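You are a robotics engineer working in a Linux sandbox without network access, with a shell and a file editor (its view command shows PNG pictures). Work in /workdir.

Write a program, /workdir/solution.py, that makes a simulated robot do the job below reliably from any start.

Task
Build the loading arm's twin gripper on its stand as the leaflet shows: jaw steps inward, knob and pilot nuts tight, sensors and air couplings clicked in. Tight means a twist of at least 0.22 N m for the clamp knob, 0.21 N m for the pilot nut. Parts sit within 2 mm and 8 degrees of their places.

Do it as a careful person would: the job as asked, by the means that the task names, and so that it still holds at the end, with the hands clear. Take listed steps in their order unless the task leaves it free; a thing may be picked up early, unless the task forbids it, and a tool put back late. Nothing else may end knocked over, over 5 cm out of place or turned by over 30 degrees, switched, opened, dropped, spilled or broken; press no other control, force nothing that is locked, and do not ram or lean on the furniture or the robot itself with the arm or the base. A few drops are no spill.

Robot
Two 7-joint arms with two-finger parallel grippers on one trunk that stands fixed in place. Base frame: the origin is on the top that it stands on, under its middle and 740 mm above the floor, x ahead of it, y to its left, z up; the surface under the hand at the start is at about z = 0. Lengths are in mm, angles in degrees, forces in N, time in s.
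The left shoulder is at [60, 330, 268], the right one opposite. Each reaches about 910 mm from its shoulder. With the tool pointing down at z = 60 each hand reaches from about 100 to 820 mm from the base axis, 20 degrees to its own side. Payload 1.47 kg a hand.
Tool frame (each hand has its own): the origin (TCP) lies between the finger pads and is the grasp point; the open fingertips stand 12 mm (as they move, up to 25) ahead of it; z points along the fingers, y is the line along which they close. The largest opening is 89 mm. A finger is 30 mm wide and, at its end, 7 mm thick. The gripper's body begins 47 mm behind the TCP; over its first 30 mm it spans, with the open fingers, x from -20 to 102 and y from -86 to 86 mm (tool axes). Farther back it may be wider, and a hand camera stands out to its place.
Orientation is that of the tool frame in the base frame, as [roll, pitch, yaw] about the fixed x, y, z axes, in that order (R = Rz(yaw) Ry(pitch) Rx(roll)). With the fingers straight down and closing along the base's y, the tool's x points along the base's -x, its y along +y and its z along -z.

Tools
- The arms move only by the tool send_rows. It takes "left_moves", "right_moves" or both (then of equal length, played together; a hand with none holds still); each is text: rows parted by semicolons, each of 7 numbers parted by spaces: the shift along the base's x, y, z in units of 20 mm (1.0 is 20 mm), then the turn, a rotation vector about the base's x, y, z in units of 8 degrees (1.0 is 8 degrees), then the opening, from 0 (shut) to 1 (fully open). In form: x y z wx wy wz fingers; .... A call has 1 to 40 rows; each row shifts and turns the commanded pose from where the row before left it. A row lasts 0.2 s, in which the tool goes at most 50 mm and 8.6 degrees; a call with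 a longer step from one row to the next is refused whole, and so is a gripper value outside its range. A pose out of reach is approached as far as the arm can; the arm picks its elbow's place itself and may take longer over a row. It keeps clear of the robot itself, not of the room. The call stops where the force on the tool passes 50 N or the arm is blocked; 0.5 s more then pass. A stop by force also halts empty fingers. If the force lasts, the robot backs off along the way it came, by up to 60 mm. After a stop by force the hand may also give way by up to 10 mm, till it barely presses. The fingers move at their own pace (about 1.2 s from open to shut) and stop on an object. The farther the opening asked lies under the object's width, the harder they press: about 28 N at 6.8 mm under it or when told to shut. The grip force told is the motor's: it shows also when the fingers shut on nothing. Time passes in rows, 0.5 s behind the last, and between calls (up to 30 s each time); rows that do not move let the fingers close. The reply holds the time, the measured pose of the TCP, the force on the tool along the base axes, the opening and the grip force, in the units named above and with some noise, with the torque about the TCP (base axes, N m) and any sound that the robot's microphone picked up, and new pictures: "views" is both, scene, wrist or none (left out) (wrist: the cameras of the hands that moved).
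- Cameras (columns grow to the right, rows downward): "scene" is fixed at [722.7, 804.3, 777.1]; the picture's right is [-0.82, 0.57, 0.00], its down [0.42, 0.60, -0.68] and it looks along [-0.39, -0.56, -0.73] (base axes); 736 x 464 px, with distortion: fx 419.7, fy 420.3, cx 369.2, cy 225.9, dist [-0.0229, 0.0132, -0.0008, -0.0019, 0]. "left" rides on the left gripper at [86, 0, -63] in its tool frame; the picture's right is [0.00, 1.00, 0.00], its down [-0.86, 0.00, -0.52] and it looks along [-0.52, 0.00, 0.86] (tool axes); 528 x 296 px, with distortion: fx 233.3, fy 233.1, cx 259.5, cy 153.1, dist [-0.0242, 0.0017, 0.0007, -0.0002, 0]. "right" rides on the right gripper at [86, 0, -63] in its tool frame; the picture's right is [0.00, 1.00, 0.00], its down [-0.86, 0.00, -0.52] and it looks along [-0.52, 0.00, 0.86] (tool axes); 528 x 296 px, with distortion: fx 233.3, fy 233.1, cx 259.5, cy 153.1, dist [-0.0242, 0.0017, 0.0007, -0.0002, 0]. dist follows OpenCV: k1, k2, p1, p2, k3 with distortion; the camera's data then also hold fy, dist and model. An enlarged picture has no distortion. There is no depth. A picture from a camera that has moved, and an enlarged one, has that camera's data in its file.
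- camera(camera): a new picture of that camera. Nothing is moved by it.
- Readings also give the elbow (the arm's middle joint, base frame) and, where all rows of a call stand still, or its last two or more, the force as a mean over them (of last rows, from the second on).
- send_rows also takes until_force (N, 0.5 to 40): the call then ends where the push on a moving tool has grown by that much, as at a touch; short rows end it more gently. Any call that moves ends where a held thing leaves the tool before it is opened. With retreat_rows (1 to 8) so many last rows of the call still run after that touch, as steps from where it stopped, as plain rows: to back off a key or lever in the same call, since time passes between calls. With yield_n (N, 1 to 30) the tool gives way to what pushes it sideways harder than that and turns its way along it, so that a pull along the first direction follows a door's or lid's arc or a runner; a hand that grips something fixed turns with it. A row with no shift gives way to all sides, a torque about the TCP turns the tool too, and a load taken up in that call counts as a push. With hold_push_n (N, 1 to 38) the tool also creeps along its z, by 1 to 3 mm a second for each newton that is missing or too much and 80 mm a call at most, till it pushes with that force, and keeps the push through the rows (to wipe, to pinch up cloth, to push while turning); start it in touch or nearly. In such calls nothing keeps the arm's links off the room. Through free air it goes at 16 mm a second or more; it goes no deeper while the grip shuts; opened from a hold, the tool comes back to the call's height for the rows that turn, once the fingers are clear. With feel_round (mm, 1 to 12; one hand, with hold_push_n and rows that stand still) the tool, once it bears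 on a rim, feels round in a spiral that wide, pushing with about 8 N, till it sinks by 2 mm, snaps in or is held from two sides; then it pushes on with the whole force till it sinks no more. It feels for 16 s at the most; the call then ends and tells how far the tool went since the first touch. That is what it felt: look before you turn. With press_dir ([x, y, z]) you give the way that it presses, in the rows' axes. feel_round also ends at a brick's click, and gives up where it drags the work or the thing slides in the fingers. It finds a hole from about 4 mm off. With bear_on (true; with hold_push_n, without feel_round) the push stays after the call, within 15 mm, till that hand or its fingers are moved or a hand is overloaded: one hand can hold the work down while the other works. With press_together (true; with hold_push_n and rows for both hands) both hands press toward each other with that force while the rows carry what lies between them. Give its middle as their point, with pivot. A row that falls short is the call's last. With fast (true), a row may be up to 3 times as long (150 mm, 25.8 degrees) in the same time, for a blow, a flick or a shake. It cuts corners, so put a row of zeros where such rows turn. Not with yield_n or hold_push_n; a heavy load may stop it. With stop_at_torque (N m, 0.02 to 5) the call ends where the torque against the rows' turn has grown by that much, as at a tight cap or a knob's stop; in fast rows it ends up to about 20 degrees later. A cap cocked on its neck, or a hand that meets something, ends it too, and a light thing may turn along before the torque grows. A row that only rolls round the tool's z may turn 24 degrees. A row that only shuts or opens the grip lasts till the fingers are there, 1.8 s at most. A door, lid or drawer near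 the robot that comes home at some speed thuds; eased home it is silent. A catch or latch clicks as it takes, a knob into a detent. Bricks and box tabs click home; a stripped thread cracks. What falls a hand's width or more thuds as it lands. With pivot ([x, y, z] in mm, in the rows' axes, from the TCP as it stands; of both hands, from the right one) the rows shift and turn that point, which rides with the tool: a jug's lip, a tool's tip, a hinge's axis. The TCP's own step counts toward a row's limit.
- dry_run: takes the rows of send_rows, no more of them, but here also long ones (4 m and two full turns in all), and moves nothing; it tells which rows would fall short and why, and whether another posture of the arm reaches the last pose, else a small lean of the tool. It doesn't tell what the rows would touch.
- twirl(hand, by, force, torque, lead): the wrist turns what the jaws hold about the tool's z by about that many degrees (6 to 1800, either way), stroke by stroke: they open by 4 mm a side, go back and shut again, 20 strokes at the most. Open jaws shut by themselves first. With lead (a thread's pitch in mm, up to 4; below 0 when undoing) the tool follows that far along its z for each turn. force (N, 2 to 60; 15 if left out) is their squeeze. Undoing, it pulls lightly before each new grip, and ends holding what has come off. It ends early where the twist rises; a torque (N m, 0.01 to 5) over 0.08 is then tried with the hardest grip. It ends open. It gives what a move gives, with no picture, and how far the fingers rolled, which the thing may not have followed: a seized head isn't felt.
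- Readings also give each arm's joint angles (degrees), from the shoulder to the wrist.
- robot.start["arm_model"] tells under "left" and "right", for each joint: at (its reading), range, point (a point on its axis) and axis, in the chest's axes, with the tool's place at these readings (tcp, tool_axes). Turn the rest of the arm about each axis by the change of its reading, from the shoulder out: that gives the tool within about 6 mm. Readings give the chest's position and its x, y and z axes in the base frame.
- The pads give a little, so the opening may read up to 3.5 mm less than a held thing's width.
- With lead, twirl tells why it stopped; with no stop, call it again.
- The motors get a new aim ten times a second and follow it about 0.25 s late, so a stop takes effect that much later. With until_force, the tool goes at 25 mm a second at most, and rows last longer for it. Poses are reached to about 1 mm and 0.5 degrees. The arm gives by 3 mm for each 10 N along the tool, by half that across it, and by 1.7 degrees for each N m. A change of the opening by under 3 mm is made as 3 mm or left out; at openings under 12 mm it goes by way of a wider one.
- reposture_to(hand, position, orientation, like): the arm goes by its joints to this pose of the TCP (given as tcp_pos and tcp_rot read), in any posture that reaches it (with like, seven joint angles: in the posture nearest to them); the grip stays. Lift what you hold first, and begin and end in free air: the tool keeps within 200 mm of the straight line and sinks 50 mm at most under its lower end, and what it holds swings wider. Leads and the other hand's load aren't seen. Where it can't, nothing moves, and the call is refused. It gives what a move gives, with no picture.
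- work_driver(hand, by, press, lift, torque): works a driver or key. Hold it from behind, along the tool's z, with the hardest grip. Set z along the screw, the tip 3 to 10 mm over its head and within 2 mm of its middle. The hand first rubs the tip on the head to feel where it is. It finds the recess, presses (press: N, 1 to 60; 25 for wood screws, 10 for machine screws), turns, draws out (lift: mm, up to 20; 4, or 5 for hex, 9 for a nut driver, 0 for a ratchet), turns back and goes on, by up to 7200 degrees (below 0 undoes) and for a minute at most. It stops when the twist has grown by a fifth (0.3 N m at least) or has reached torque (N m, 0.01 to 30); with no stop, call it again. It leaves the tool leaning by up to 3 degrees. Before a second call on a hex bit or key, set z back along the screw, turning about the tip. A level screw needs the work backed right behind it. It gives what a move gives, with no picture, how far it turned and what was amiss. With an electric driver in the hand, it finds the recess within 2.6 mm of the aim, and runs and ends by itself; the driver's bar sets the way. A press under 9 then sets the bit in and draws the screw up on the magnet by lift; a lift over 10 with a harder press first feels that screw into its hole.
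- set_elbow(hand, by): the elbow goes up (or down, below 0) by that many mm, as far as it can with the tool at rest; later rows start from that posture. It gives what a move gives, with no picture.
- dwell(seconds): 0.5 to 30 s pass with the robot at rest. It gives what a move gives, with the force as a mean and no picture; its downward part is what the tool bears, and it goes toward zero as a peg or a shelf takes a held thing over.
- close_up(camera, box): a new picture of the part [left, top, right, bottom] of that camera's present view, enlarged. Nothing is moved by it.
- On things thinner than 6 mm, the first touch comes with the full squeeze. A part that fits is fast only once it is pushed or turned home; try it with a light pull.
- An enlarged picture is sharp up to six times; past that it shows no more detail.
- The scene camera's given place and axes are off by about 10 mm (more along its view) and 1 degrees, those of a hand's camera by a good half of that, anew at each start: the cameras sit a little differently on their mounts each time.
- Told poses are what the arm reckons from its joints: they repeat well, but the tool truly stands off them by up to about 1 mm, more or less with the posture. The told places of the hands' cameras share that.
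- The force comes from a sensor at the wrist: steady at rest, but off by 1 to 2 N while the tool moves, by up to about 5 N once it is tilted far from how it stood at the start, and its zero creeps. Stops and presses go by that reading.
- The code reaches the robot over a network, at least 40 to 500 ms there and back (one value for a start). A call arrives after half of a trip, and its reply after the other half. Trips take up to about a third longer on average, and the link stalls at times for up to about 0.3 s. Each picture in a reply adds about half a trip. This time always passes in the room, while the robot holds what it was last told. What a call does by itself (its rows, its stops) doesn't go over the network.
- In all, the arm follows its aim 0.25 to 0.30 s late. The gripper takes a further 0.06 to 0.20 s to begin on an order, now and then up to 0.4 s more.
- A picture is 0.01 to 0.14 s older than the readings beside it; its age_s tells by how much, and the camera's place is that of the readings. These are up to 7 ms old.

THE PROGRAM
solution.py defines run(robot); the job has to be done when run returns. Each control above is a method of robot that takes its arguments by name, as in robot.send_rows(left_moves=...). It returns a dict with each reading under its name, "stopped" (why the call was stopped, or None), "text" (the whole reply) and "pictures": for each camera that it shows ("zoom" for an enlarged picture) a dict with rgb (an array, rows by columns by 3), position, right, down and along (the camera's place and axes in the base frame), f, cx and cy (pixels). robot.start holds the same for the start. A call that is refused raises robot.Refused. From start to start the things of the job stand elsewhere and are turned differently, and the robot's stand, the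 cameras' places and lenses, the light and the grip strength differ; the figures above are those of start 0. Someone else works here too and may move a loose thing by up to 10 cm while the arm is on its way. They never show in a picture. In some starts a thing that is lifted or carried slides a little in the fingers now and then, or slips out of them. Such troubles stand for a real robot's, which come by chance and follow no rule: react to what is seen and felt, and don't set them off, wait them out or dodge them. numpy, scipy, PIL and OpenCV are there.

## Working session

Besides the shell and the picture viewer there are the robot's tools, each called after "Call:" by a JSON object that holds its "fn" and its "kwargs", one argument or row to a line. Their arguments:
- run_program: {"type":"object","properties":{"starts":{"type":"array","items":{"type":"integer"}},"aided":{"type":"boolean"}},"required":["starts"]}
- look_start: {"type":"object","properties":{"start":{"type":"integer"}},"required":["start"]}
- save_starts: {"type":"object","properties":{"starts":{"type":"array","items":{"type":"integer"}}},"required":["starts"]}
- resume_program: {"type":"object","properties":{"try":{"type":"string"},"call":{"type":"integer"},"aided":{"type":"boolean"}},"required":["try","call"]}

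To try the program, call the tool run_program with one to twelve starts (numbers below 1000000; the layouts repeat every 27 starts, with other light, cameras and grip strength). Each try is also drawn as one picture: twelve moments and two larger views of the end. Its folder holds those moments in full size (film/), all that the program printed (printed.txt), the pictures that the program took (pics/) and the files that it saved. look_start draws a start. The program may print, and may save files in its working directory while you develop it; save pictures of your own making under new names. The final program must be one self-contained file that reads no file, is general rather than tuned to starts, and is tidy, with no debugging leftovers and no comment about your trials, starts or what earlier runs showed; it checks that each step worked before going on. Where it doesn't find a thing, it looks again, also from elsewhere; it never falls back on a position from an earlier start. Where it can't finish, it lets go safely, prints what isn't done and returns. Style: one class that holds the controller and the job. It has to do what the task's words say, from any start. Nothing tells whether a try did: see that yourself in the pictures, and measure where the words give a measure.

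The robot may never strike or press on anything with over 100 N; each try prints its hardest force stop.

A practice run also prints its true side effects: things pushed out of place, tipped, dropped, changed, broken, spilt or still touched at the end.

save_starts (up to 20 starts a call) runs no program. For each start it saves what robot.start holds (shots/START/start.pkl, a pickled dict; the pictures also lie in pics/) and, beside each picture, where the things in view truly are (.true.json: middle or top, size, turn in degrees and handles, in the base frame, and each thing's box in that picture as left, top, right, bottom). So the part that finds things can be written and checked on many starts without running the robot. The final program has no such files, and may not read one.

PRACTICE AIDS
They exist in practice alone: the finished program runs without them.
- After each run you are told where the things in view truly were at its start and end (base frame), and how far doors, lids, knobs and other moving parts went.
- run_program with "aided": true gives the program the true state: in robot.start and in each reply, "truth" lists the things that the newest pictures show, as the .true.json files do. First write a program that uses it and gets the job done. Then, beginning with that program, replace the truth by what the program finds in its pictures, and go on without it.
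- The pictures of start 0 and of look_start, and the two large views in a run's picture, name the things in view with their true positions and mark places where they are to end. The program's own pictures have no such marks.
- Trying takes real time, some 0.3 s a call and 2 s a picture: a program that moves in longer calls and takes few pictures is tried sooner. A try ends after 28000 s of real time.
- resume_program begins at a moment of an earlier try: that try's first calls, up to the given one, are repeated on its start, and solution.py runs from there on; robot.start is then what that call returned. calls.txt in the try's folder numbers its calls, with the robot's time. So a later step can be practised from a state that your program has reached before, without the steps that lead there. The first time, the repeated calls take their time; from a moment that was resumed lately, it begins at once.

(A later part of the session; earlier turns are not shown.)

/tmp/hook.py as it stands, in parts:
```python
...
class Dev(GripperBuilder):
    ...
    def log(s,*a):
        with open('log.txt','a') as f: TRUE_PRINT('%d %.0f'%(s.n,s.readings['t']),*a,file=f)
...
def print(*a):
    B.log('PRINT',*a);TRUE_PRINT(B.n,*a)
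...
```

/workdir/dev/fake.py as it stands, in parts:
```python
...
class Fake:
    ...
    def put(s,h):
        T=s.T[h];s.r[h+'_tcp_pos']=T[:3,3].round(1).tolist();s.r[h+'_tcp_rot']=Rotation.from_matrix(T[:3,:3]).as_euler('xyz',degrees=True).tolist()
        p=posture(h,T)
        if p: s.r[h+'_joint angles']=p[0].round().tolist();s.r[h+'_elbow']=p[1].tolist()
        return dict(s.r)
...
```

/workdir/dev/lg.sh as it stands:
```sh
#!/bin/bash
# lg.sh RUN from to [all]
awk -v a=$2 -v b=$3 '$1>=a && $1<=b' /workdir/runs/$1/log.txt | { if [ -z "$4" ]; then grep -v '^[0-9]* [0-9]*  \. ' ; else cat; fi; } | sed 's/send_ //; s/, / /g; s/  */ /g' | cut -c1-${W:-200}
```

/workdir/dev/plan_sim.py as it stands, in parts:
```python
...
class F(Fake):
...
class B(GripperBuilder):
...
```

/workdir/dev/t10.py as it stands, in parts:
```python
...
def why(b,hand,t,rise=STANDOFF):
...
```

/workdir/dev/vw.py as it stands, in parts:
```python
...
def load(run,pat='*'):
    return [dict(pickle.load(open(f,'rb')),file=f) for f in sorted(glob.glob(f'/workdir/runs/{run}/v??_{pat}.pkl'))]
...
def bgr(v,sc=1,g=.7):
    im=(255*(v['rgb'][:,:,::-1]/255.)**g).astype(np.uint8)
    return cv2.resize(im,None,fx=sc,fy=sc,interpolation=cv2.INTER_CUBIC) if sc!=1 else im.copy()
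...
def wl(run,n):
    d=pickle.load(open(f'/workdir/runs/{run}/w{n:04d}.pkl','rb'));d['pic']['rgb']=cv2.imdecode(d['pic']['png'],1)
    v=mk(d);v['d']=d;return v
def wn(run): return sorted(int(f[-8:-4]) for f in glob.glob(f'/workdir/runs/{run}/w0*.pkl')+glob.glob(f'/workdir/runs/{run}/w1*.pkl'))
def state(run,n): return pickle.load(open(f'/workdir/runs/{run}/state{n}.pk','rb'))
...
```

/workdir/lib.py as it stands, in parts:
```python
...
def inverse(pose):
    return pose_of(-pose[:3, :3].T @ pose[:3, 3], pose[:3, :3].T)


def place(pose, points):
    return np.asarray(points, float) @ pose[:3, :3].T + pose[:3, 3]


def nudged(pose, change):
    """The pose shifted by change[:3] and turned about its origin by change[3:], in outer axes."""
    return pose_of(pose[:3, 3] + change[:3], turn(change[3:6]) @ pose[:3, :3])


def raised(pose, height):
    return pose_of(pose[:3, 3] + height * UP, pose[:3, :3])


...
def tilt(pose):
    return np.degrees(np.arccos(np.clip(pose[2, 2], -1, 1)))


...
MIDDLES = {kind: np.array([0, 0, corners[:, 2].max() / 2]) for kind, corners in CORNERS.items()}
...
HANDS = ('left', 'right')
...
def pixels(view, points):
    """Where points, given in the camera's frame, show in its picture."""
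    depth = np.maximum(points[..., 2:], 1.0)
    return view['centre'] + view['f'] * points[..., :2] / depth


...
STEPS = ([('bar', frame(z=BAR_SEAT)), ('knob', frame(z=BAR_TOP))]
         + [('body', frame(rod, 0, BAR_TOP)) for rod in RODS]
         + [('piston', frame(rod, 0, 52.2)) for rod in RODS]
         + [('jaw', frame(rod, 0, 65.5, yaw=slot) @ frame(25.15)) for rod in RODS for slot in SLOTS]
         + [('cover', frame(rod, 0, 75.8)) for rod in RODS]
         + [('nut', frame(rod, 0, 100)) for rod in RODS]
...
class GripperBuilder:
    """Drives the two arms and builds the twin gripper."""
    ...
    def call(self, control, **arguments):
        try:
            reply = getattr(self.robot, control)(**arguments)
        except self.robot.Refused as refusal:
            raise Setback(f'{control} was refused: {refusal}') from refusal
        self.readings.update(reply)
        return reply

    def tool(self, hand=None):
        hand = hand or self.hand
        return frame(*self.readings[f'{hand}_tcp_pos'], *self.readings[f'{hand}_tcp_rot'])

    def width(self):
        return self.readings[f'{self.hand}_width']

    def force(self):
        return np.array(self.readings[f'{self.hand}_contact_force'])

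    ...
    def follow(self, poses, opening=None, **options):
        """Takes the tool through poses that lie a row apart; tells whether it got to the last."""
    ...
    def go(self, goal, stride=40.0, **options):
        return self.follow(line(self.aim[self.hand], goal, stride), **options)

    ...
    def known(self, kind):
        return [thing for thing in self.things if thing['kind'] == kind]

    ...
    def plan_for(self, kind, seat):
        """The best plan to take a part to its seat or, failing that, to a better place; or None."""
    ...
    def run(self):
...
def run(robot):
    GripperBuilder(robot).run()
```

```bash
cd /workdir; W=150 dev/lg.sh 015_start46 295 525 | grep -v -E 'STAND|SEAT' | head -60; W=150 dev/lg.sh 015_start37 273 420 | grep -v -E 'STAND|SEAT'
```

```text
295 930 PRINT Setback: the jaw slipped out of the fingers.
297 933 STEP 7 jaw real 1761 cpu 418
305 940 SEARCH left 77 {'rack': 1 'rest': 1 'jaw': 5 'cover': 2 'nut': 2 'coupling': 2 'sensor': 2}
308 952 INSPECT jaw[-158 208 0] y-64 t0 e0.74 c0.90 -> jaw[-158 208 0] y-66 t0 e0.81 c0.94
308 952 GRASP left jaw direct cost 29 lean 0 open 22 [538. 170.1 42.4]
315 968 HELD [ 0.1 -0. 0.1] [-0. -0. 0.] 0.70
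321 978 CHECK jaw 0
321 978 STEP 8 jaw real 1826 cpu 430
324 987 INSPECT jaw[-17 -71 0] y155 t0 e0.65 c0.86 -> jaw[-19 -70 0] y155 t0 e0.86 c0.97
324 987 GRASP left jaw direct cost 31 lean 0 open 22 [279. 267.7 42.4]
328 997 PRINT Setback: the jaw slipped out of the fingers.
330 1001 STEP 8 jaw real 1855 cpu 434
338 1009 SEARCH left 62 {'rack': 1 'rest': 1 'jaw': 4 'cover': 2 'nut': 2 'coupling': 2 'sensor': 2}
341 1022 INSPECT jaw[-23 -73 0] y149 t0 e0.74 c0.81 -> jaw[-24 -72 0] y153 t0 e0.81 c0.94
341 1022 GRASP left jaw direct cost 31 lean 0 open 22 [281.1 271.9 42.4]
348 1039 HELD [-0.1 -0.1 0. ] [ 0. -0. -0.] 0.74
356 1052 CHECK jaw 0
356 1052 STEP 9 jaw real 1942 cpu 444
356 1052 NOWAY [ 347. -218. 104.]
360 1065 INSPECT jaw[279 289 0] y115 t0 e0.79 c0.93 -> jaw[279 287 0] y115 t0 e0.81 c0.91
360 1065 GRASP left jaw direct cost 57 lean 0 open 22 [ 311. -205. 42.4]
367 1081 HELD [-0. -0.1 0. ] [0. 0. 0.] 0.49
373 1091 CHECK jaw 0
373 1091 STEP 10 jaw real 1993 cpu 449
376 1097 INSPECT jaw[82 76 0] y-145 t0 e0.69 c0.91 -> jaw[86 74 0] y-138 t0 e0.70 c1.00
376 1097 GRASP left jaw direct cost 85 lean 0 open 22 [288.5 81.2 43.4]
378 1106 PRINT Setback: the fingers do not get round the jaw.
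380 1110 STEP 10 jaw real 2016 cpu 454
384 1120 INSPECT jaw[86 74 0] y-138 t0 e0.70 c1.00 -> None
396 1138 SEARCH left 75 {'rack': 1 'rest': 1 'jaw': 1 'cover': 2 'nut': 2 'coupling': 2 'sensor': 2}
399 1165 INSPECT jaw[77 65 0] y32 t0 e0.39 c0.99 -> None
412 1184 SEARCH left 74 {'rack': 1 'rest': 1 'jaw': 2 'cover': 2 'nut': 2 'coupling': 2 'sensor': 2}
434 1240 CAL right [-0.3 -4.1 -9.8] [297.2 198.1 0. ] -134.96
434 1240 NOWAY [290. 86. 92.]
434 1240 NOWAY [290. 86. 92.]
434 1240 NOWAY [290. 86. 92.]
434 1240 NOWAY [290. 86. 92.]
436 1277 NOWAY [290. 86. 92.]
436 1277 NOWAY [290. 86. 92.]
438 1294 NOWAY [290. 86. 92.]
438 1294 NOWAY [290. 86. 92.]
440 1310 NOWAY [290. 86. 92.]
440 1310 NOWAY [290. 86. 92.]
442 1326 NOWAY [290. 86. 92.]
442 1326 NOWAY [290. 86. 92.]
444 1343 NOWAY [290. 86. 92.]
444 1343 NOWAY [290. 86. 92.]
446 1360 NOWAY [290. 86. 92.]
446 1360 NOWAY [290. 86. 92.]
446 1360 PRINT Setback: no jaw can be got.
448 1363 STEP 10 jaw real 2370 cpu 620
450 1380 NOWAY [290. 86. 92.]
450 1380 NOWAY [290. 86. 92.]
452 1397 NOWAY [290. 86. 92.]
452 1397 NOWAY [290. 86. 92.]
454 1415 NOWAY [290. 86. 92.]
454 1415 NOWAY [290. 86. 92.]
456 1433 NOWAY [290. 86. 92.]
456 1433 NOWAY [290. 86. 92.]
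458 1451 NOWAY [290. 86. 92.]
273 719 PRINT Setback: the jaw slipped out of the fingers.
275 722 STEP 8 jaw real 1250 cpu 157
287 730 SEARCH left 93 {'rack': 1 'rest': 1 'jaw': 4 'cover': 2 'nut': 2 'coupling': 2 'sensor': 2}
290 755 INSPECT jaw[174 58 0] y-115 t0 e0.69 c0.69 -> jaw[174 57 0] y-115 t0 e0.82 c0.99
290 755 GRASP left jaw direct cost 25 lean 0 open 22 [282.4 42.4 40.9]
297 771 HELD [-0. -0. 0.] [ 0. -0. -0.] 0.66
303 780 CHECK jaw 0
303 780 STEP 9 jaw real 1352 cpu 185
307 787 INSPECT jaw[190 84 0] y-179 t0 e0.45 c0.91 -> jaw[191 85 0] y173 t0 e0.58 c0.90
307 787 GRASP left jaw direct cost 24 lean 0 open 22 [299.5 8. 40.9]
314 803 HELD [-0.4 -0. -0.2] [ 0. -0. 0.] 0.53
320 812 CHECK jaw 0
320 812 STEP 10 jaw real 1407 cpu 193
324 823 INSPECT jaw[ 297 -154 0] y56 t0 e0.65 c0.89 -> jaw[ 298 -153 0] y55 t0 e0.76 c0.91
324 823 GRASP left jaw move cost 92 lean 19 open 36 [45.2 95.4 29.9]
328 833 PRINT Setback: the jaw slipped out of the fingers.
330 836 STEP 10 jaw real 1436 cpu 198
338 843 SEARCH left 81 {'rack': 1 'rest': 1 'jaw': 2 'cover': 2 'nut': 2 'coupling': 2 'sensor': 2}
341 863 INSPECT jaw[307 -79 0] y155 t0 e0.57 c0.97 -> jaw[306 -80 0] y154 t0 e0.86 c0.97
341 863 GRASP left jaw move cost 54 lean 19 open 22 [107.4 43.2 36.5]
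356 892 INSPECT jaw[-261 -150 0] y165 t0 e0.00 c0.00 -> jaw[-260 -150 0] y165 t0 e0.74 c0.96
356 892 GRASP left jaw direct cost 15 lean 0 open 22 [453.2 492.2 40.9]
363 906 HELD [-0.2 0. -0.1] [-0. 0. -0.] 0.58
369 915 CHECK jaw 0
369 915 STEP 11 jaw real 1553 cpu 216
372 921 INSPECT jaw[ 291 -114 6] y-99 t90 e0.73 c0.90 -> jaw[ 291 -113 6] y-99 t90 e0.78 c0.94
372 921 GRASP left jaw move cost 93 lean 19 open 36 [73.1 66.7 30.5]
386 951 INSPECT jaw[-274 -146 6] y-104 t90 e0.00 c0.00 -> jaw[-274 -146 6] y-104 t90 e0.75 c0.96
386 951 GRASP left jaw move cost 54 lean 0 open 36 [453. 491.5 26.8]
399 974 INSPECT jaw[-271 -19 6] y-135 t90 e0.00 c0.00 -> jaw[-271 -20 6] y-134 t90 e0.85 c0.95
399 974 GRASP left jaw move cost 52 lean 0 open 36 [538.9 403.3 26.8]
412 999 INSPECT jaw[-275 -147 8] y-105 t90 e0.00 c0.00 -> jaw[-275 -147 6] y-105 t90 e0.76 c0.96
412 999 GRASP left jaw move cost 52 lean 0 open 36 [453.5 493. 26.8]
```

```bash
cd /workdir; grep -E "SEARCH|STEP 1[3-9]|CAL" runs/015_start32/log.txt | cut -c1-200; grep -A1 "SEARCH .* 4[0-9][0-9] " runs/015_start32/log.txt | grep -o "nut\[[^;]*;" ; ./py dev/crop.py 015_start32,142,279 2>&1 | tail -3; cat dev/crop.py
```

```text
25 32 CAL left [ 3.5  3.1 -4.8] [367.4 268.3  -0.3] -135.12
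67 102 SEARCH left 410 {'rack': 1, 'bar': 1, 'knob': 1, 'body': 2, 'piston': 2, 'jaw': 6, 'cover': 2, 'nut': 2, 'coupling': 2, 'sensor': 2}
94 178 SEARCH left 80 {'rack': 1, 'rest': 1, 'knob': 1, 'body': 2, 'piston': 2, 'jaw': 6, 'cover': 2, 'nut': 2, 'coupling': 2, 'sensor': 2}
346 880 STEP 13 cover real 1542 cpu 190
366 922 STEP 14 nut real 1617 cpu 203
388 1133 STEP 15 nut real 2207 cpu 210
422 1199 CAL right [ 2.  -2.4  0.3] [367.4 268.3  -0.3] -135.12
466 1289 SEARCH left 410 {'rack': 1, 'rest': 1, 'jaw': 1, 'nut': 1, 'coupling': 2, 'sensor': 2}
492 1346 SEARCH right 410 {'rack': 1, 'rest': 1, 'jaw': 2, 'nut': 1, 'coupling': 2, 'sensor': 2}
533 1438 SEARCH left 410 {'rack': 1, 'rest': 1, 'jaw': 1, 'nut': 1, 'coupling': 2, 'sensor': 2}
576 1519 SEARCH right 410 {'rack': 1, 'rest': 1, 'jaw': 1, 'nut': 1, 'coupling': 2, 'sensor': 2}
620 1610 SEARCH left 410 {'rack': 1, 'rest': 1, 'nut': 1, 'coupling': 2, 'sensor': 2}
656 1686 SEARCH right 410 {'rack': 1, 'rest': 1, 'nut': 1, 'coupling': 2, 'sensor': 2}
658 1718 STEP 15 nut real 3098 cpu 501
660 1728 STEP 15 nut real 3114 cpu 509
662 1739 STEP 15 nut real 3132 cpu 518
664 1749 STEP 15 nut real 3154 cpu 526
666 1760 STEP 15 nut real 3171 cpu 535
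nut[ 152 -167    0] y135 t0 e0.53 c0.89;
nut[322 -48   0] y135 t0 e0.46 c0.79;
nut[ 152 -168    0] y135 t0 e0.60 c0.55;
nut[ 152 -168    0] y135 t0 e0.60 c0.55;
nut[ 152 -168    0] y135 t0 e0.60 c0.55;
nut[ 152 -168    0] y135 t0 e0.60 c0.55;
nut[ 152 -168    0] y135 t0 e0.60 c0.55;
nut[ 152 -168    0] y135 t0 e0.60 c0.55;
from vw import *
import sys
def last_state(run,k=0): return pickle.load(open(sorted(glob.glob(f'runs/{run}/state*.pk'),key=lambda f:int(f.split('state')[-1][:-3]))[k],'rb'))
def crops(run,p,things,count=2,size=45,lo=20,hi=9999):
    c=[]
    for n in wn(run):
        if not lo<n<hi: continue
        v=wl(run,n);l=place(inverse(v['pose']),p);s=pixels(v,l)
        if l[2]>50 and in_picture(v,s,8) and not hidden_by(v['fingers'],np.array([p],float),v['pose'][:3,3])[0]: c.append((np.linalg.norm(l),n,v,s))
    out=[]
    for d,n,v,s in sorted(c,key=lambda e:e[0])[:count]:
        r=size*v['f']/l[2] if 0 else size*v['f']/place(inverse(v['pose']),p)[2];sc=110/r
        M=np.array([[sc,0,110-sc*s[0]],[0,sc,110-sc*s[1]]]);im=cv2.warpAffine(bgr(v),M,(220,220),flags=cv2.INTER_CUBIC)
        for t in things:
            if np.linalg.norm(t['pose'][:3,3]-p)<60:
                P,_=seen_edges(v,MODELS[t['kind']],t['pose'],v['pose'],NOTHING)
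                for x,y in pixels(v,place(inverse(v['pose'])@t['pose'],P))@M[:,:2].T+M[:,2]: cv2.circle(im,(int(x),int(y)),0,(0,255,0),-1)
        cv2.putText(im,'%s %d r%d'%(run[-7:],n,d),(2,12),0,.4,(255,0,255),1);out.append(im)
    return out+[np.zeros((220,220,3),np.uint8)]*(count-len(out))
if __name__=='__main__':
    ims=[]
    for a in sys.argv[1:]:
        run,x,y=a.split(',');ims+=crops(run,np.array([float(x),float(y),10]),last_state(run)['things'])
    while len(ims)%6: ims.append(np.zeros((220,220,3),np.uint8))
    cv2.imwrite('v/a.png',np.vstack([np.hstack(ims[i:i+6]) for i in range(0,len(ims),6)]))
```

```bash
cd /workdir; cat dev/t10.py; cat dev/ps2.py; sed -n 40,80p dev/plan_sim.py; cat dev/fake.py
```

```text
from ps2 import *
import collections
def why(b,hand,t,rise=STANDOFF):
    kind=t['kind'];boxes=b.obstacles(hand,t);out=[];cnt=collections.Counter()
    for g,grip in enumerate(grips(kind)):
        for sp in spins(kind):
            tool=t['pose']@sp@grip['pose'];lean=180-tilt(tool);w=grip['width']
            if lean>66 or abs(tool[2,1])>.139: continue
            cl=hand_balls(w)
            if (place(tool,cl[:,:3])[:,2]-1.25*cl[:,3]).min()<.9: cnt['bench']+=1;continue
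            p=posture(hand,tool)
            if p is None: cnt['posture']+=1;continue
            balls=np.vstack([cl,hand_balls(w+5)]);R=[]
            for h in(0,rise):
                T=raised(tool,h);al=np.vstack([boxes,KEEP_OUT[hand]]);D=distances(al,place(T,balls[:,:3]))-balls[:,3];i,j=np.unravel_index(D.argmin(),D.shape)
                R.append((round(clearance(hand,T,balls,boxes),1),h,round(D.min(),1),al[i,12:15].round(),balls[j].round()))
            out.append((min(R,key=lambda r:r[0]),w,round(lean),p[0].round()))
    print(hand,dict(cnt),len(out))
    for o in sorted(out,key=lambda o:-o[0][0])[:5]: print('   ',o)
if __name__=='__main__':
  for n in sys.argv[1:]:
    b=failed(n);kind,seat=STEPS[len(b.built)];b.hand=b.main
    for t in b.known(kind):
        print(n,kind,place(inverse(b.stand),t['pose'][:3,3]).round(),t['pose'][:3,3].round())
        for hand in HANDS: why(b,hand,t)
# kinematic run of the whole job on surveyed worlds
from plan_sim import *
import os
def world2(n):
    run=[r for r in (f'014_start{n}',f'012_start{n}') if glob.glob(f'runs/{r}/state*.pk')][0]
    st=pickle.load(open(sorted(glob.glob(f'runs/{run}/state*.pk'),key=lambda f:int(f.split('state')[-1][:-3]))[0],'rb'))
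    r=F(n);b=B(r);r.b=b;b.log=[]
    for k in('stand','bench','leaflet','main','side'): setattr(b,k,st[k])
    b.true_leaflet=b.leaflet;b.find_stand=lambda:None;b.things=list(st['things'])
    if not b.known('rest'): b.things.append(thing_at('rest',b.stand@frame(0,140)))
    for k in COUNTS:
        for t in b.known(k):
            if not lies_as_usual(k,t['pose']):
                s=b.surplus(k)>0;b.forget([t])
                if not s: b.things.append(thing_at(k,rested(k,frame(0,0,0,*RESTING[k][0])[:3,:3],place(t['pose'],MIDDLES[k])*[1,1,0])))
        if b.surplus(k)<0: b.things.append(thing_at(k,rested(k,frame(0,0,0,*RESTING[k][0])[:3,:3],b.free_spots(b.main,k)[0])))
    return b
def go(b,n):
    t0=time.time()
    try: b.run()
    except (Setback,SystemError) as e: print('FAIL',e,STEPS[len(b.built)%20][0],[(place(inverse(b.stand),t['pose'][:3,3]).round(),t['pose'][:2,3].round()) for t in b.known(STEPS[len(b.built)%20][0])])
    print(n,b.main,'%.0fs cpu %.0fs sim'%(time.time()-t0,b.readings['t']),' '.join(b.log),flush=True)
    if len(b.built)<20: pickle.dump({k:v for k,v in b.__dict__.items() if k not in('robot','find_stand','start_pictures')},open(f'/tmp/fail{n}.pk','wb'))
def failed(n):
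    r=F(int(str(n).split('_')[0]));b=B(r);r.b=b;b.__dict__.update(pickle.load(open(f'/tmp/fail{n}.pk','rb')));r.T={h:b.tool(h) for h in HANDS};r.r.update({k:v for k,v in b.readings.items() if k!='pictures'});return b
if __name__=='__main__':
    for n in map(int,sys.argv[1:]): go(world2(n),n)
    Bp=frame(*t['centre'],yaw=t['yaw'],roll={4:-17,8:-20}.get(n,0))@frame(z=-43)
    L={6:(-20,250,-2),7:(-55,214,-5.5),9:(0,232,0),10:(60,242,0),11:(-88,200,-2),12:(-21,204,1),16:(-68,222,0)}.get(n,(0,245,0))
    b.leaflet=b.true_leaflet=S@frame(L[0],L[1],yaw=L[2])
    b.stand=b.bench=S;b.find_stand=lambda:None
    b.things=[thing_at('bar',Bp),thing_at('rack',S@frame(300,95.5)),thing_at('rest',S@frame(0,140))]
    for k,t in T[1:]: b.things.append(thing_at(k,rested(k,frame(0,0,0,*RESTING[k][0],t['yaw'])[:3,:3],[*t['centre'][:2],0])))
    rng=np.random.default_rng(n)
    for k,c in COUNTS.items():
        while len(b.known(k))<c:
            p=place(S,[rng.uniform(-450,550),rng.uniform(-270,350),0])
            if p[0]>50 and min(np.linalg.norm(p[:2]-s[:2]) for s in SHOULDERS.values())<760 and distances(np.vstack([b.fixtures()]+[t['boxes'] for t in b.things]),p[None]+[0,0,5]).min()>30:
                b.things.append(thing_at(k,rested(k,frame(0,0,0,*RESTING[k][0],rng.uniform(0,360))[:3,:3],p)))
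    return b
if __name__=='__main__':
  for n in map(int,sys.argv[1:]):
    b=world(n);t0=time.time()
    try: b.run()
    except (Setback,SystemError) as e: print('FAIL',e,STEPS[len(b.built)%20][0],[place(inverse(b.stand),t['pose'][:3,3]).round() for t in b.known(STEPS[len(b.built)%20][0])])
    print(n,b.main,'%.0fs cpu %.0fs sim'%(time.time()-t0,b.readings['t']),' '.join(b.log),flush=True)
# kinematic stand-in robot for checking code paths offline
import pickle,numpy as np,lib
from lib import *
class Fake:
    class Refused(Exception):pass
    def __init__(s,n):
        s.start=pickle.load(open(f'/workdir/shots/{n}/start.pkl','rb'));s.r={k:v for k,v in s.start.items() if k!='pictures'}
        s.T={h:frame(*s.r[h+'_tcp_pos'],*s.r[h+'_tcp_rot']) for h in HANDS}
    def put(s,h):
        T=s.T[h];s.r[h+'_tcp_pos']=T[:3,3].round(1).tolist();s.r[h+'_tcp_rot']=Rotation.from_matrix(T[:3,:3]).as_euler('xyz',degrees=True).tolist()
        p=posture(h,T)
        if p: s.r[h+'_joint angles']=p[0].round().tolist();s.r[h+'_elbow']=p[1].tolist()
        return dict(s.r)
    def reposture_to(s,hand,position,orientation,like): s.T[hand]=frame(*position,*orientation);s.r['t']+=3;return s.put(hand)
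    def send_rows(s,left_moves=None,right_moves=None,**k):
        h='left' if left_moves else 'right';R=(left_moves or right_moves).split(';');assert len(R)<=40
        for r in R:
            v=np.array(r.split(),float);assert np.linalg.norm(v[:3])<=2.5 and np.linalg.norm(v[3:6])*8<=8.6,v
            s.T[h]=nudged(s.T[h],v[:6]*[20,20,20,8,8,8]);s.r[h+'_width']=v[6]*89
        s.r['t']+=1+.2*len(R);return s.put(h)
    def close_up(s,camera,box): return dict(pictures=dict(zoom=s.start['pictures'][camera]))
```

```bash
cd /workdir; cat > dev/rs.py <<'E'
# a kinematic builder in the state of a real run
from plan_sim import *
import vw
def restored(run,n=None):
    fs=sorted(glob.glob(f'/workdir/runs/{run}/state*.pk'),key=lambda f:int(f.split('state')[-1][:-3]))
    f=fs[-1] if n is None else fs[n] if n<=0 else [f for f in fs if int(f.split('state')[-1][:-3])<=n][-1]
    st=pickle.load(open(f,'rb'));r=F(int(run.split('start')[1])%27);b=B(r);r.b=b;b.log=[]
    b.__dict__.update({k:v for k,v in st.items() if k in('stand','bench','leaflet','main','side','hand','things','built','aim','mounts','opening')})
    for h in HANDS: r.T[h]=b.aim[h];b.readings.update(r.put(h))
    b.searches=[];return b
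E
cat > /tmp/a.py <<'E'
from rs import *
from t10 import why
b=restored('015_start32');t=b.known('nut')[0];print(t['pose'][:3,3],b.hand)
for h in HANDS: why(b,h,t)
print(b.plan_for(*STEPS[15]))
b=restored('015_start32',400);t=b.known('nut')[0];print(t['pose'][:3,3],b.hand)
for h in HANDS: why(b,h,t)
p=b.plan_for(*STEPS[15]);print(p and (p['hand'],p['cost']))
E
./py /tmp/a.py;  W=190 dev/lg.sh 015_start32 386 430 | head -20
```

```text
[141.42 280.22   0.  ] right
left {'posture': 1129, 'bench': 1488} 47
    ((np.float64(0.2), 0, np.float64(0.2), array([63., 63., 58.]), array([-14., -22.,  24.,   1.])), 27, 30, array([ 23., -20.,   0., 176.,   5.,  54.,   4.]))
    ((np.float64(-0.3), 0, np.float64(-0.3), array([63., 63., 58.]), array([-14.,  22.,  24.,   1.])), 27, 30, array([ 47., -21.,   0., 176.,  -8.,  54.,  -7.]))
    ((np.float64(-3.8), 0, np.float64(-3.8), array([63., 63., 58.]), array([-14., -14.,  24.,   1.])), 27, 30, array([ 31., -23.,   0., 177.,   0.,  56.,   0.]))
    ((np.float64(-4.0), 0, np.float64(-4.0), array([162.,  29.,   6.]), array([ 92.,   0., -79.,  23.])), 27, 30, array([ 31., -20.,   0., 175.,   0.,  54.,   0.]))
    ((np.float64(-4.2), 0, np.float64(-4.2), array([63., 63., 58.]), array([-14., -22.,  24.,   1.])), 27, 30, array([ 15., -22.,   0., 177.,   9.,  54.,   8.]))
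right {'posture': 284, 'bench': 1488} 892
    ((np.float64(-5.7), 0, np.float64(-5.7), array([162.,  29.,   6.]), array([ 92.,   0., -79.,  23.])), 27, 40, array([71., 40.,  0., 98., 57., 49., 59.]))
    ((np.float64(-5.8), 0, np.float64(-5.8), array([162.,  29.,   6.]), array([ 92.,   0., -79.,  23.])), 27, 40, array([71., 41.,  0., 98., 57., 49., 59.]))
    ((np.float64(-6.1), 0, np.float64(-6.1), array([162.,  29.,   6.]), array([ 92.,   0., -79.,  23.])), 27, 40, array([71., 41.,  0., 98., 57., 49., 59.]))
    ((np.float64(-6.9), 0, np.float64(-6.9), array([63., 63., 58.]), array([-14., -22.,  24.,   1.])), 27, 40, array([70., 47.,  0., 87., 47., 61., 56.]))
    ((np.float64(-7.2), 0, np.float64(-7.2), array([63., 63., 58.]), array([-14., -22.,  24.,   1.])), 27, 40, array([70., 46.,  0., 87., 47., 61., 56.]))
None
[140.85 277.27   0.  ] left
left {'posture': 1128, 'bench': 1488} 48
    ((np.float64(1.7), 0, np.float64(1.7), array([63., 63., 58.]), array([-14.,  22.,  24.,   1.])), 27, 30, array([ 47., -21.,   0., 176.,  -8.,  54.,  -7.]))
    ((np.float64(0.9), 0, np.float64(0.9), array([63., 63., 58.]), array([-14., -22.,  24.,   1.])), 27, 30, array([ 24., -20.,   0., 175.,   5.,  54.,   4.]))
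    ((np.float64(-2.3), 0, np.float64(-2.3), array([63., 63., 58.]), array([-14.,  14.,  24.,   1.])), 27, 30, array([ 39., -23.,   0., 177.,  -4.,  56.,  -3.]))
    ((np.float64(-2.8), 0, np.float64(-2.8), array([63., 63., 58.]), array([-14.,  22.,  24.,   1.])), 27, 30, array([ 55., -23.,   0., 178., -12.,  54., -10.]))
    ((np.float64(-3.0), 0, np.float64(-3.0), array([63., 63., 58.]), array([-14., -14.,  24.,   1.])), 27, 30, array([ 32., -23.,   0., 177.,   1.,  56.,   1.]))
right {'posture': 283, 'bench': 1488} 893
    ((np.float64(-5.4), 0, np.float64(-5.4), array([63., 63., 58.]), array([-14.,  22.,  24.,   1.])), 27, 40, array([ 79.,  34.,   0., 112.,  85.,  25.,  62.]))
    ((np.float64(-5.7), 0, np.float64(-5.7), array([63., 63., 58.]), array([-14.,  22.,  24.,   1.])), 27, 40, array([ 79.,  33.,   0., 112.,  84.,  25.,  62.]))
    ((np.float64(-5.8), 0, np.float64(-5.8), array([63., 63., 58.]), array([-14.,  22.,  24.,   1.])), 27, 40, array([ 79.,  33.,   0., 112.,  84.,  25.,  63.]))
    ((np.float64(-6.2), 0, np.float64(-6.2), array([63., 63., 58.]), array([-14., -22.,  24.,   1.])), 27, 40, array([70., 46.,  0., 88., 47., 61., 55.]))
    ((np.float64(-6.4), 0, np.float64(-6.4), array([63., 63., 58.]), array([-14., -22.,  24.,   1.])), 27, 40, array([70., 46.,  0., 88., 47., 61., 55.]))
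('left', np.float64(89.72362095184023))
388 1133 STEP 15 nut real 2207 cpu 210
391 1133 NOWAY [146. 268. 92.]
394 1133 NOWAY [146. 268. 92.]
397 1133 NOWAY [151. 275. 92.]
400 1133 NOWAY [151. 275. 92.]
422 1199 CAL right [ 2. -2.4 0.3] [367.4 268.3 -0.3] -135.12
426 1213 INSPECT nut[ 154 -166 0] y135 t0 e0.52 c0.52 -> nut[ 152 -168 0] y135 t0 e0.60 c0.55
```

```bash
cd /workdir; W=250 dev/lg.sh 015_start32 388 402 all; grep -h " dry " runs/01[25]_start*/log.txt | sed 's/^[0-9]* [0-9]*  . dry //' | cut -c1-170 | sed 's/[0-9]\+/N/g' | sort | uniq -c | sort -rn | head; grep -E "nut" runs/012_start5/log.txt | tail -8 | cut -c1-150
```

```text
388 1133 . 5 [426.4 329. 176.3] F [-0.1 -1.9 0.5] w 41.5 J3 -29 J7 -39 
388 1133 STEP 15 nut real 2207 cpu 210
389 1133 . dry left hand would fall short: row 9 10 11 (row 9: the arm would meet the robot's body; short by 7.0 mm and 1.0 degrees; another posture of the arm reaches the last pose)
390 1133 . dry left hand would fall short: row 21 22 23 (row 21: the arm would meet the robot's body; short by 9.0 mm and 0.0 degrees; another posture of the arm reaches the last pose
391 1133 . dry left hand would fall short: row 25 26 27 (row 25: the arm would meet the robot's body; short by 7.0 mm and 0.0 degrees; another posture of the arm reaches the last pose
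391 1133 NOWAY [146. 268. 92.]
392 1133 . dry left hand would fall short: row 9 10 11 (row 9: the arm would meet the robot's body; short by 7.0 mm and 1.0 degrees; another posture of the arm reaches the last pose)
393 1133 . dry left hand would fall short: row 21 22 23 (row 21: the arm would meet the robot's body; short by 9.0 mm and 0.0 degrees; another posture of the arm reaches the last pose
394 1133 . dry left hand would fall short: row 24 25 26 27 28 (row 24: the arm would meet the robot's body; short by 6.0 mm and 0.0 degrees; another posture of the arm reaches the l
394 1133 NOWAY [146. 268. 92.]
395 1133 . dry left hand would fall short: row 8 9 10 (row 8: the arm would meet the robot's body; short by 7.0 mm and 1.0 degrees; another posture of the arm reaches the last pose)
396 1133 . dry left hand would fall short: row 23 24 25 (row 23: the arm would meet the robot's body; short by 16.0 mm and 0.0 degrees; another posture of the arm reaches the last pos
397 1133 . dry left hand would fall short: row 29 30 31 (row 29: the arm would meet the robot's body; short by 13.0 mm and 2.0 degrees; another posture of the arm reaches the last pos
397 1133 NOWAY [151. 275. 92.]
398 1133 . dry left hand would fall short: row 8 9 10 (row 8: the arm would meet the robot's body; short by 7.0 mm and 1.0 degrees; another posture of the arm reaches the last pose)
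399 1133 . dry left hand would fall short: row 23 24 25 (row 23: the arm would meet the robot's body; short by 16.0 mm and 0.0 degrees; another posture of the arm reaches the last pos
400 1133 . dry left hand would fall short: row 29 30 31 (row 29: the arm would meet the robot's body; short by 13.0 mm and 2.0 degrees; another posture of the arm reaches the last pos
400 1133 NOWAY [151. 275. 92.]
402 1179 . 26 [ 59.7 710.1 738.8] F [0.6 -1.9 -1.0] w 41.5 J3 -17 J7 29 
      4 left hand would fall short: row N, N, N (row N: the arm would meet the robot's body; short by N.N mm and N.N degrees; another posture of the arm reaches the last pose)
      4 left hand would fall short: row N, N, N (row N: the arm would meet the robot's body; short by N.N mm and N.N degrees; another posture of the arm reaches the last pos
      3 left hand would fall short: row N, N, N (row N: the arm would meet the robot's body; short by N.N mm and N.N degrees; another posture of the arm reaches the last pose
      1 right hand would fall short: row N, N, N, N, N, N, N, N, N (row N: the arm would meet the other arm; short by N.N mm and N.N degrees; another posture of the arm reaches
      1 right hand would fall short: row N, N, N, N, N, N, N (row N: joint N at its end (N is at the shoulder); short by N.N mm and N.N degrees; another posture of the arm reac
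      1 right hand would fall short: row N (row N: the arm would meet the robot's body; short by N.N mm and N.N degrees; another posture of the arm reaches the last pose)
      1 right hand would fall short: row N (row N: joint N at its end (N is at the shoulder); short by N.N mm and N.N degrees; another posture of the arm reaches the last pose
      1 left hand would fall short: row N, N, N, N, N (row N: the arm would meet the robot's body; short by N.N mm and N.N degrees; another posture of the arm reaches the l
      1 left hand would fall short: row N, N (row N: the arm would meet the robot's body; short by N.N mm and N.N degrees; another posture of the arm reaches the last pose)
417 1774 STEP 15 nut real 3516 cpu 628
438 2000 PRINT Setback: no nut can be got.
440 2002 STEP 15 nut real 3852 cpu 797
470 2243 PRINT Setback: no nut can be got.
472 2245 STEP 15 nut real 4204 cpu 967
497 2468 INSPECT nut[ 150 -167    0] y135 t0 e0.43 c0.54 -> nut[ 152 -169    0] y135 t0 e0.56 c0.69
500 2489 PRINT Setback: no nut can be got.
558 2544 PRINT Not fitted: nut, coupling, coupling, sensor, sensor.
```

```bash
cd /workdir; cat > /tmp/a.py <<'E'
from vw import *
ims=[]
for run,ns,p in (('015_start2',(266,269,272,289,373,376),[-42,-143,10]),('015_start31',(315,431,434,437),[-84,68,10]),('015_start46',(376,399),[82,72,10])):
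    for n in ns:
        v=wl(run,n);P=place(v['d']['stand'],p);l=place(inverse(v['pose']),P);s=pixels(v,l);r=40*v['f']/l[2];sc=110/r
        M=np.array([[sc,0,110-sc*s[0]],[0,sc,110-sc*s[1]]]);im=cv2.warpAffine(bgr(v,g=.55),M,(220,220),flags=cv2.INTER_CUBIC)
        cv2.putText(im,'%s %d'%(run[-7:],n),(2,12),0,.4,(255,0,255),1);ims.append(im)
cv2.imwrite('v/a.png',np.vstack([np.hstack(ims[i:i+6]) for i in range(0,len(ims),6)]))
E
./py /tmp/a.py
```

```text
(no output)
```

View /workdir/v/a.png

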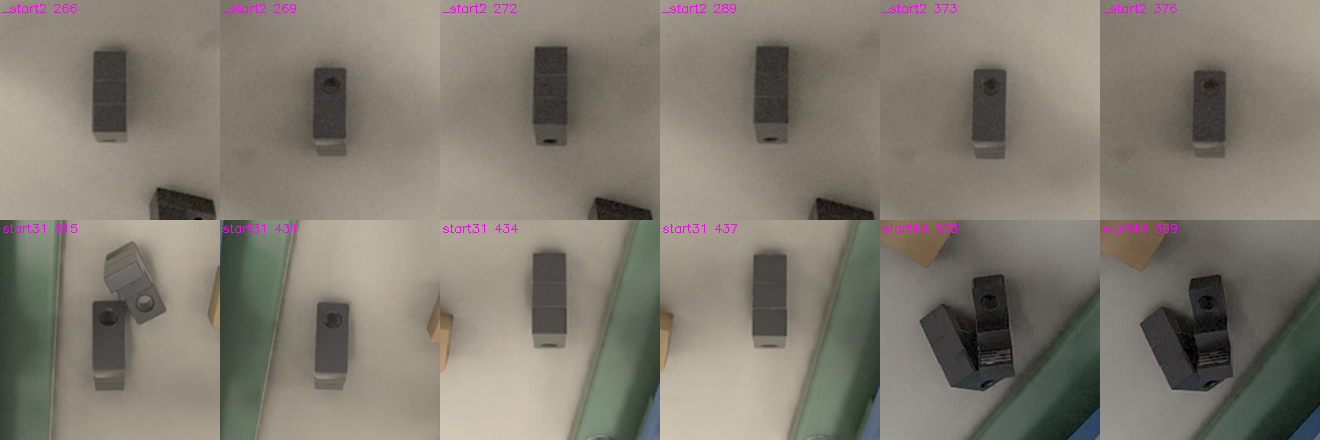

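```bash
cd /workdir; cat > /tmp/a.py <<'E'
from vw import *
import re
for f in sorted(glob.glob('runs/015_start*/log.txt')):
    L=open(f).read().split('\n');run=f.split('/')[1]
    sts=sorted(int(x.split('state')[-1][:-3]) for x in glob.glob(f'runs/{run}/state*.pk'))
    for i,l in enumerate(L):
        if 'slipped out' in l and 'left the tool' in L[i-1]:
            n=int(l.split()[0]);kind=l.split('the ')[1].split()[0];p=np.array(re.findall(r'\[([^\]]*)\]',L[i-1])[0].split(),float)
            s0=[s for s in sts if s>=n];
            if not s0: continue
            a=state(run,s0[0]);old=[t['pose'][:3,3] for t in a['things'] if t['kind']==kind];res=None
            for m in wn(run):
                if n<m<n+200:
                    d=pickle.load(open(f'runs/{run}/w{m:04d}.pkl','rb'))
                    new=[t for t in d['things'] if t['kind']==kind and all(np.linalg.norm(t['pose'][:3,3]-o)>15 for o in old)]
                    if new: res=new[0];break
            S=inverse(a['bench'])
            print(run[4:],n,kind,place(S,p).round(),res and ((place(S,place(res['pose'],MIDDLES[kind]))-place(S,p))[:2].round(),round(tilt(res['pose']))))
E
./py /tmp/a.py
```

```text
start1 492 coupling [ 273. -127.   82.] (array([-1., 25.]), 94)
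start2 206 jaw [-40. -97. 110.] (array([ -4., -43.]), 137)
start2 360 jaw [-221. -152.  109.] (array([71.,  1.]), 90)
start27 271 jaw [-267. -148.   87.] (array([ 8., -1.]), 0)
start31 153 piston [-143.  -86.  115.] (array([-19., -43.]), 90)
start31 285 jaw [ 129. -177.  104.] (array([-27., -39.]), 137)
start31 359 jaw [-145. -203.  110.] (array([248., -16.]), 137)
start31 443 jaw [-206.  -33.  165.] (array([39., 74.]), 0)
start31 512 cover [-286.  267.  107.] (array([4., 5.]), 0)
start31 720 sensor [ 178. -148.   83.] (array([-19.,  -3.]), 93)
start31 764 sensor [-111. -229.  137.] None
start36 217 jaw [129.  76. 100.] (array([3., 1.]), 0)
start36 388 cover [-340. -124.  106.] (array([-17.,  23.]), 0)
start36 471 coupling [-25. 106. 173.] (array([81., 24.]), 94)
start37 187 piston [-391.  109.  112.] (array([37.,  6.]), 90)
start37 273 jaw [185.  43. 138.] (array([-11.,  15.]), 0)
start37 328 jaw [ 301. -156.   97.] (array([ 4., 41.]), 90)
start37 552 jaw [-266.  -24.   37.] (array([13.,  2.]), 90)
start37 705 jaw [-265.  -26.   95.] (array([-105.,   29.]), 137)
start46 295 jaw [ 25. 117. 169.] (array([ 43., -44.]), 137)
start46 328 jaw [-37. -62.  95.] (array([ 14., -11.]), 0)
```

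```bash
cd /workdir; W=200 dev/lg.sh 015_start31 88 96 all; sed -n 88,96p runs/015_start31/calls.txt | cut -c1-120; cat build.py; cat > dev/h_thread.py <<'E'
def run(robot):
    np.set_printoptions(precision=1,suppress=True,linewidth=200)
    robot.start.setdefault('pictures',{})
    b=GripperBuilder(robot);b.hand='left';b.opening['left']=0
    T0=b.tool();seat=raised(T0,76.3-T0[2,3]);seat[:2,3]=[367.1,198.3]
    def tr():
        r=b.call('camera',camera='scene');return [(t['centre']) for t in r.get('truth',[]) if 'knob' in t['name']] if isinstance(r.get('truth'),list) else str(r.get('truth'))[:200]
    print(b.tool()[:3,3],tr())
    for dx,dy,yaw in ((0,0,0),(0.5,0,0),(-0.5,0,0),(0,0.6,0),(0,-0.6,0),(0,0,20)):
        A=nudged(seat,np.array([dx,dy,0,0,0,yaw]))
        b.go(raised(A,21),8);b.follow([b.aim['left']]*2);out=[]
        b.go(raised(A,4),1.5,until_force=5)
        print((dx,dy,yaw),b.tool()[:3,3]-seat[:3,3],b.force(),b.width(),tr())
        ok=b.go(raised(A,22),1.5,until_force=5)
        print('   up',ok,b.tool()[:3,3]-seat[:3,3],b.force())
        if not ok: break
E
./py build.py dev/h_thread.py
```

```text
88 160 . 1 [ 350.3 -179. 36.4] F [0.3 -0.2 0.4] w 36.0 J3 18 J7 25 
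89 163 . 9 [ 349.9 -178.8 104.3] F [0.3 -0.4 -0.3] w 36.0 J3 20 J7 23 
91 167 . 13 [367.5 198.3 114.1] F [0.4 -0.4 -0.3] w 36.0 J3 5 J7 -8 
92 167 HELD [ 0.1 -0. 0. ] [-0. -0. 0.] 0.52
92 167 STAND [-0.55 0.41 0.27] 0.05
92 167 SEAT [367.1 198.3 76.3] lean 0
93 169 . 2 [366.9 197.9 98.2] F [0.4 -0.2 -0.3] w 36.0 J3 5 J7 -8 
94 171 . 8 {'until_force': 5} [367.3 197.7 87.4] F [0.1 0.1 -0.1] w 36.0 J3 5 J7 -8 
95 174 . 11 [367. 197.6 87.5] F [0.3 -0.3 -0.1] w 36.0 J3 16 J7 71 
96 240 . twirl 1 {'by': 1800 'force': 20 'torque': 0.3 'lead': 2.6} [367.3 197.6 82.7] F [0.1 -0.4 0.2] w 54.0 J3 -10 J7 -164 ['fingers rolled: 1140.0' 'strokes: 7']
88 160.3 s send_rows
89 163.3 s send_rows
90 163.6 s dry_run
91 166.9 s send_rows
92 167.1 s close_up
93 168.7 s send_rows
94 171.0 s send_rows
95 173.9 s send_rows
96 240.2 s twirl
import sys,glob
src=''.join(open(f).read() for f in sorted(glob.glob('/workdir/src/*.py')))
for f in sys.argv[1:]: src+='\n\n'+open(f).read()
open('/workdir/solution.py','w').write(src)
open('/workdir/lib.py','w').write(src)
compile(src,'solution.py','exec')
```

Call:
{"fn": "resume_program", "kwargs": {
  "try": "015_start31",
  "call": 93,
  "aided": true
}}

```text
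start 31: the program ran to its end; ended at 176 s after 6 calls; force stops 0; side effects: grip knob is still touched; picture: runs/016_start31/film.png
truly, at the start (base frame, mm): carrier bar middle [533.0, 83.0, 50.0], turned -134.0 degrees; gripper body middle [504.0, 385.0, 18.0], turned 47.0 degrees; wedge piston middle [523.0, 524.0, 23.0], turned 39.0 degrees; jaw cover middle [601.0, 277.0, 12.0], turned 138.0 degrees; stepped jaw middle [392.0, 125.0, 15.0], turned 118.0 degrees; stepped jaw middle [150.0, 231.0, 15.0], turned 70.0 degrees; stepped jaw middle [384.0, -243.0, 15.0], turned 84.0 degrees; gripper body middle [319.0, 319.0, 18.0], turned 45.0 degrees; wedge piston middle [409.0, 359.0, 23.0], turned 127.0 degrees; jaw cover middle [759.0, 211.0, 12.0], turned -104.0 degrees; stepped jaw middle [490.0, 217.0, 15.0], turned 72.0 degrees; stepped jaw middle [117.0, -93.0, 15.0], turned 42.0 degrees; stepped jaw middle [347.0, -44.0, 15.0], turned -37.0 degrees; clamp knob middle [352.0, -178.0, 16.0], turned -102.0 degrees; pilot nut middle [272.0, -126.0, 11.0], turned 150.0 degrees; jaw sensor middle [134.0, 171.0, 7.0], turned 142.0 degrees
truly, at the end (base frame, mm): carrier bar middle [368.0, 198.0, 71.0], turned -135.0 degrees; gripper body middle [504.0, 385.0, 18.0], turned 47.0 degrees; wedge piston middle [523.0, 524.0, 23.0], turned 39.0 degrees; jaw cover middle [601.0, 277.0, 12.0], turned 138.0 degrees; stepped jaw middle [392.0, 125.0, 15.0], turned 118.0 degrees; stepped jaw middle [150.0, 231.0, 15.0], turned 70.0 degrees; stepped jaw middle [384.0, -243.0, 15.0], turned 84.0 degrees; gripper body middle [319.0, 319.0, 18.0], turned 45.0 degrees; wedge piston middle [409.0, 359.0, 23.0], turned 127.0 degrees; jaw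 cover middle [759.0, 211.0, 12.0], turned -104.0 degrees; stepped jaw middle [490.0, 217.0, 15.0], turned 72.0 degrees; stepped jaw middle [117.0, -93.0, 15.0], turned 42.0 degrees; stepped jaw middle [347.0, -44.0, 15.0], turned -37.0 degrees; clamp knob middle [368.0, 198.0, 64.0], turned -87.0 degrees; pilot nut middle [272.0, -126.0, 11.0], turned 150.0 degrees; jaw sensor middle [134.0, 171.0, 7.0], turned 142.0 degrees
[367.  197.8  98.2] [[368.0, 198.0, 78.0]]
(0, 0, 0) [-0.3 -0.3  7.8] [ 0.1 -0.4  0.5] 36.0 [[368.0, 198.0, 64.0]]
   up False [-0.3 -0.3  7.8] [ 0.2 -0.3  0.2]
```

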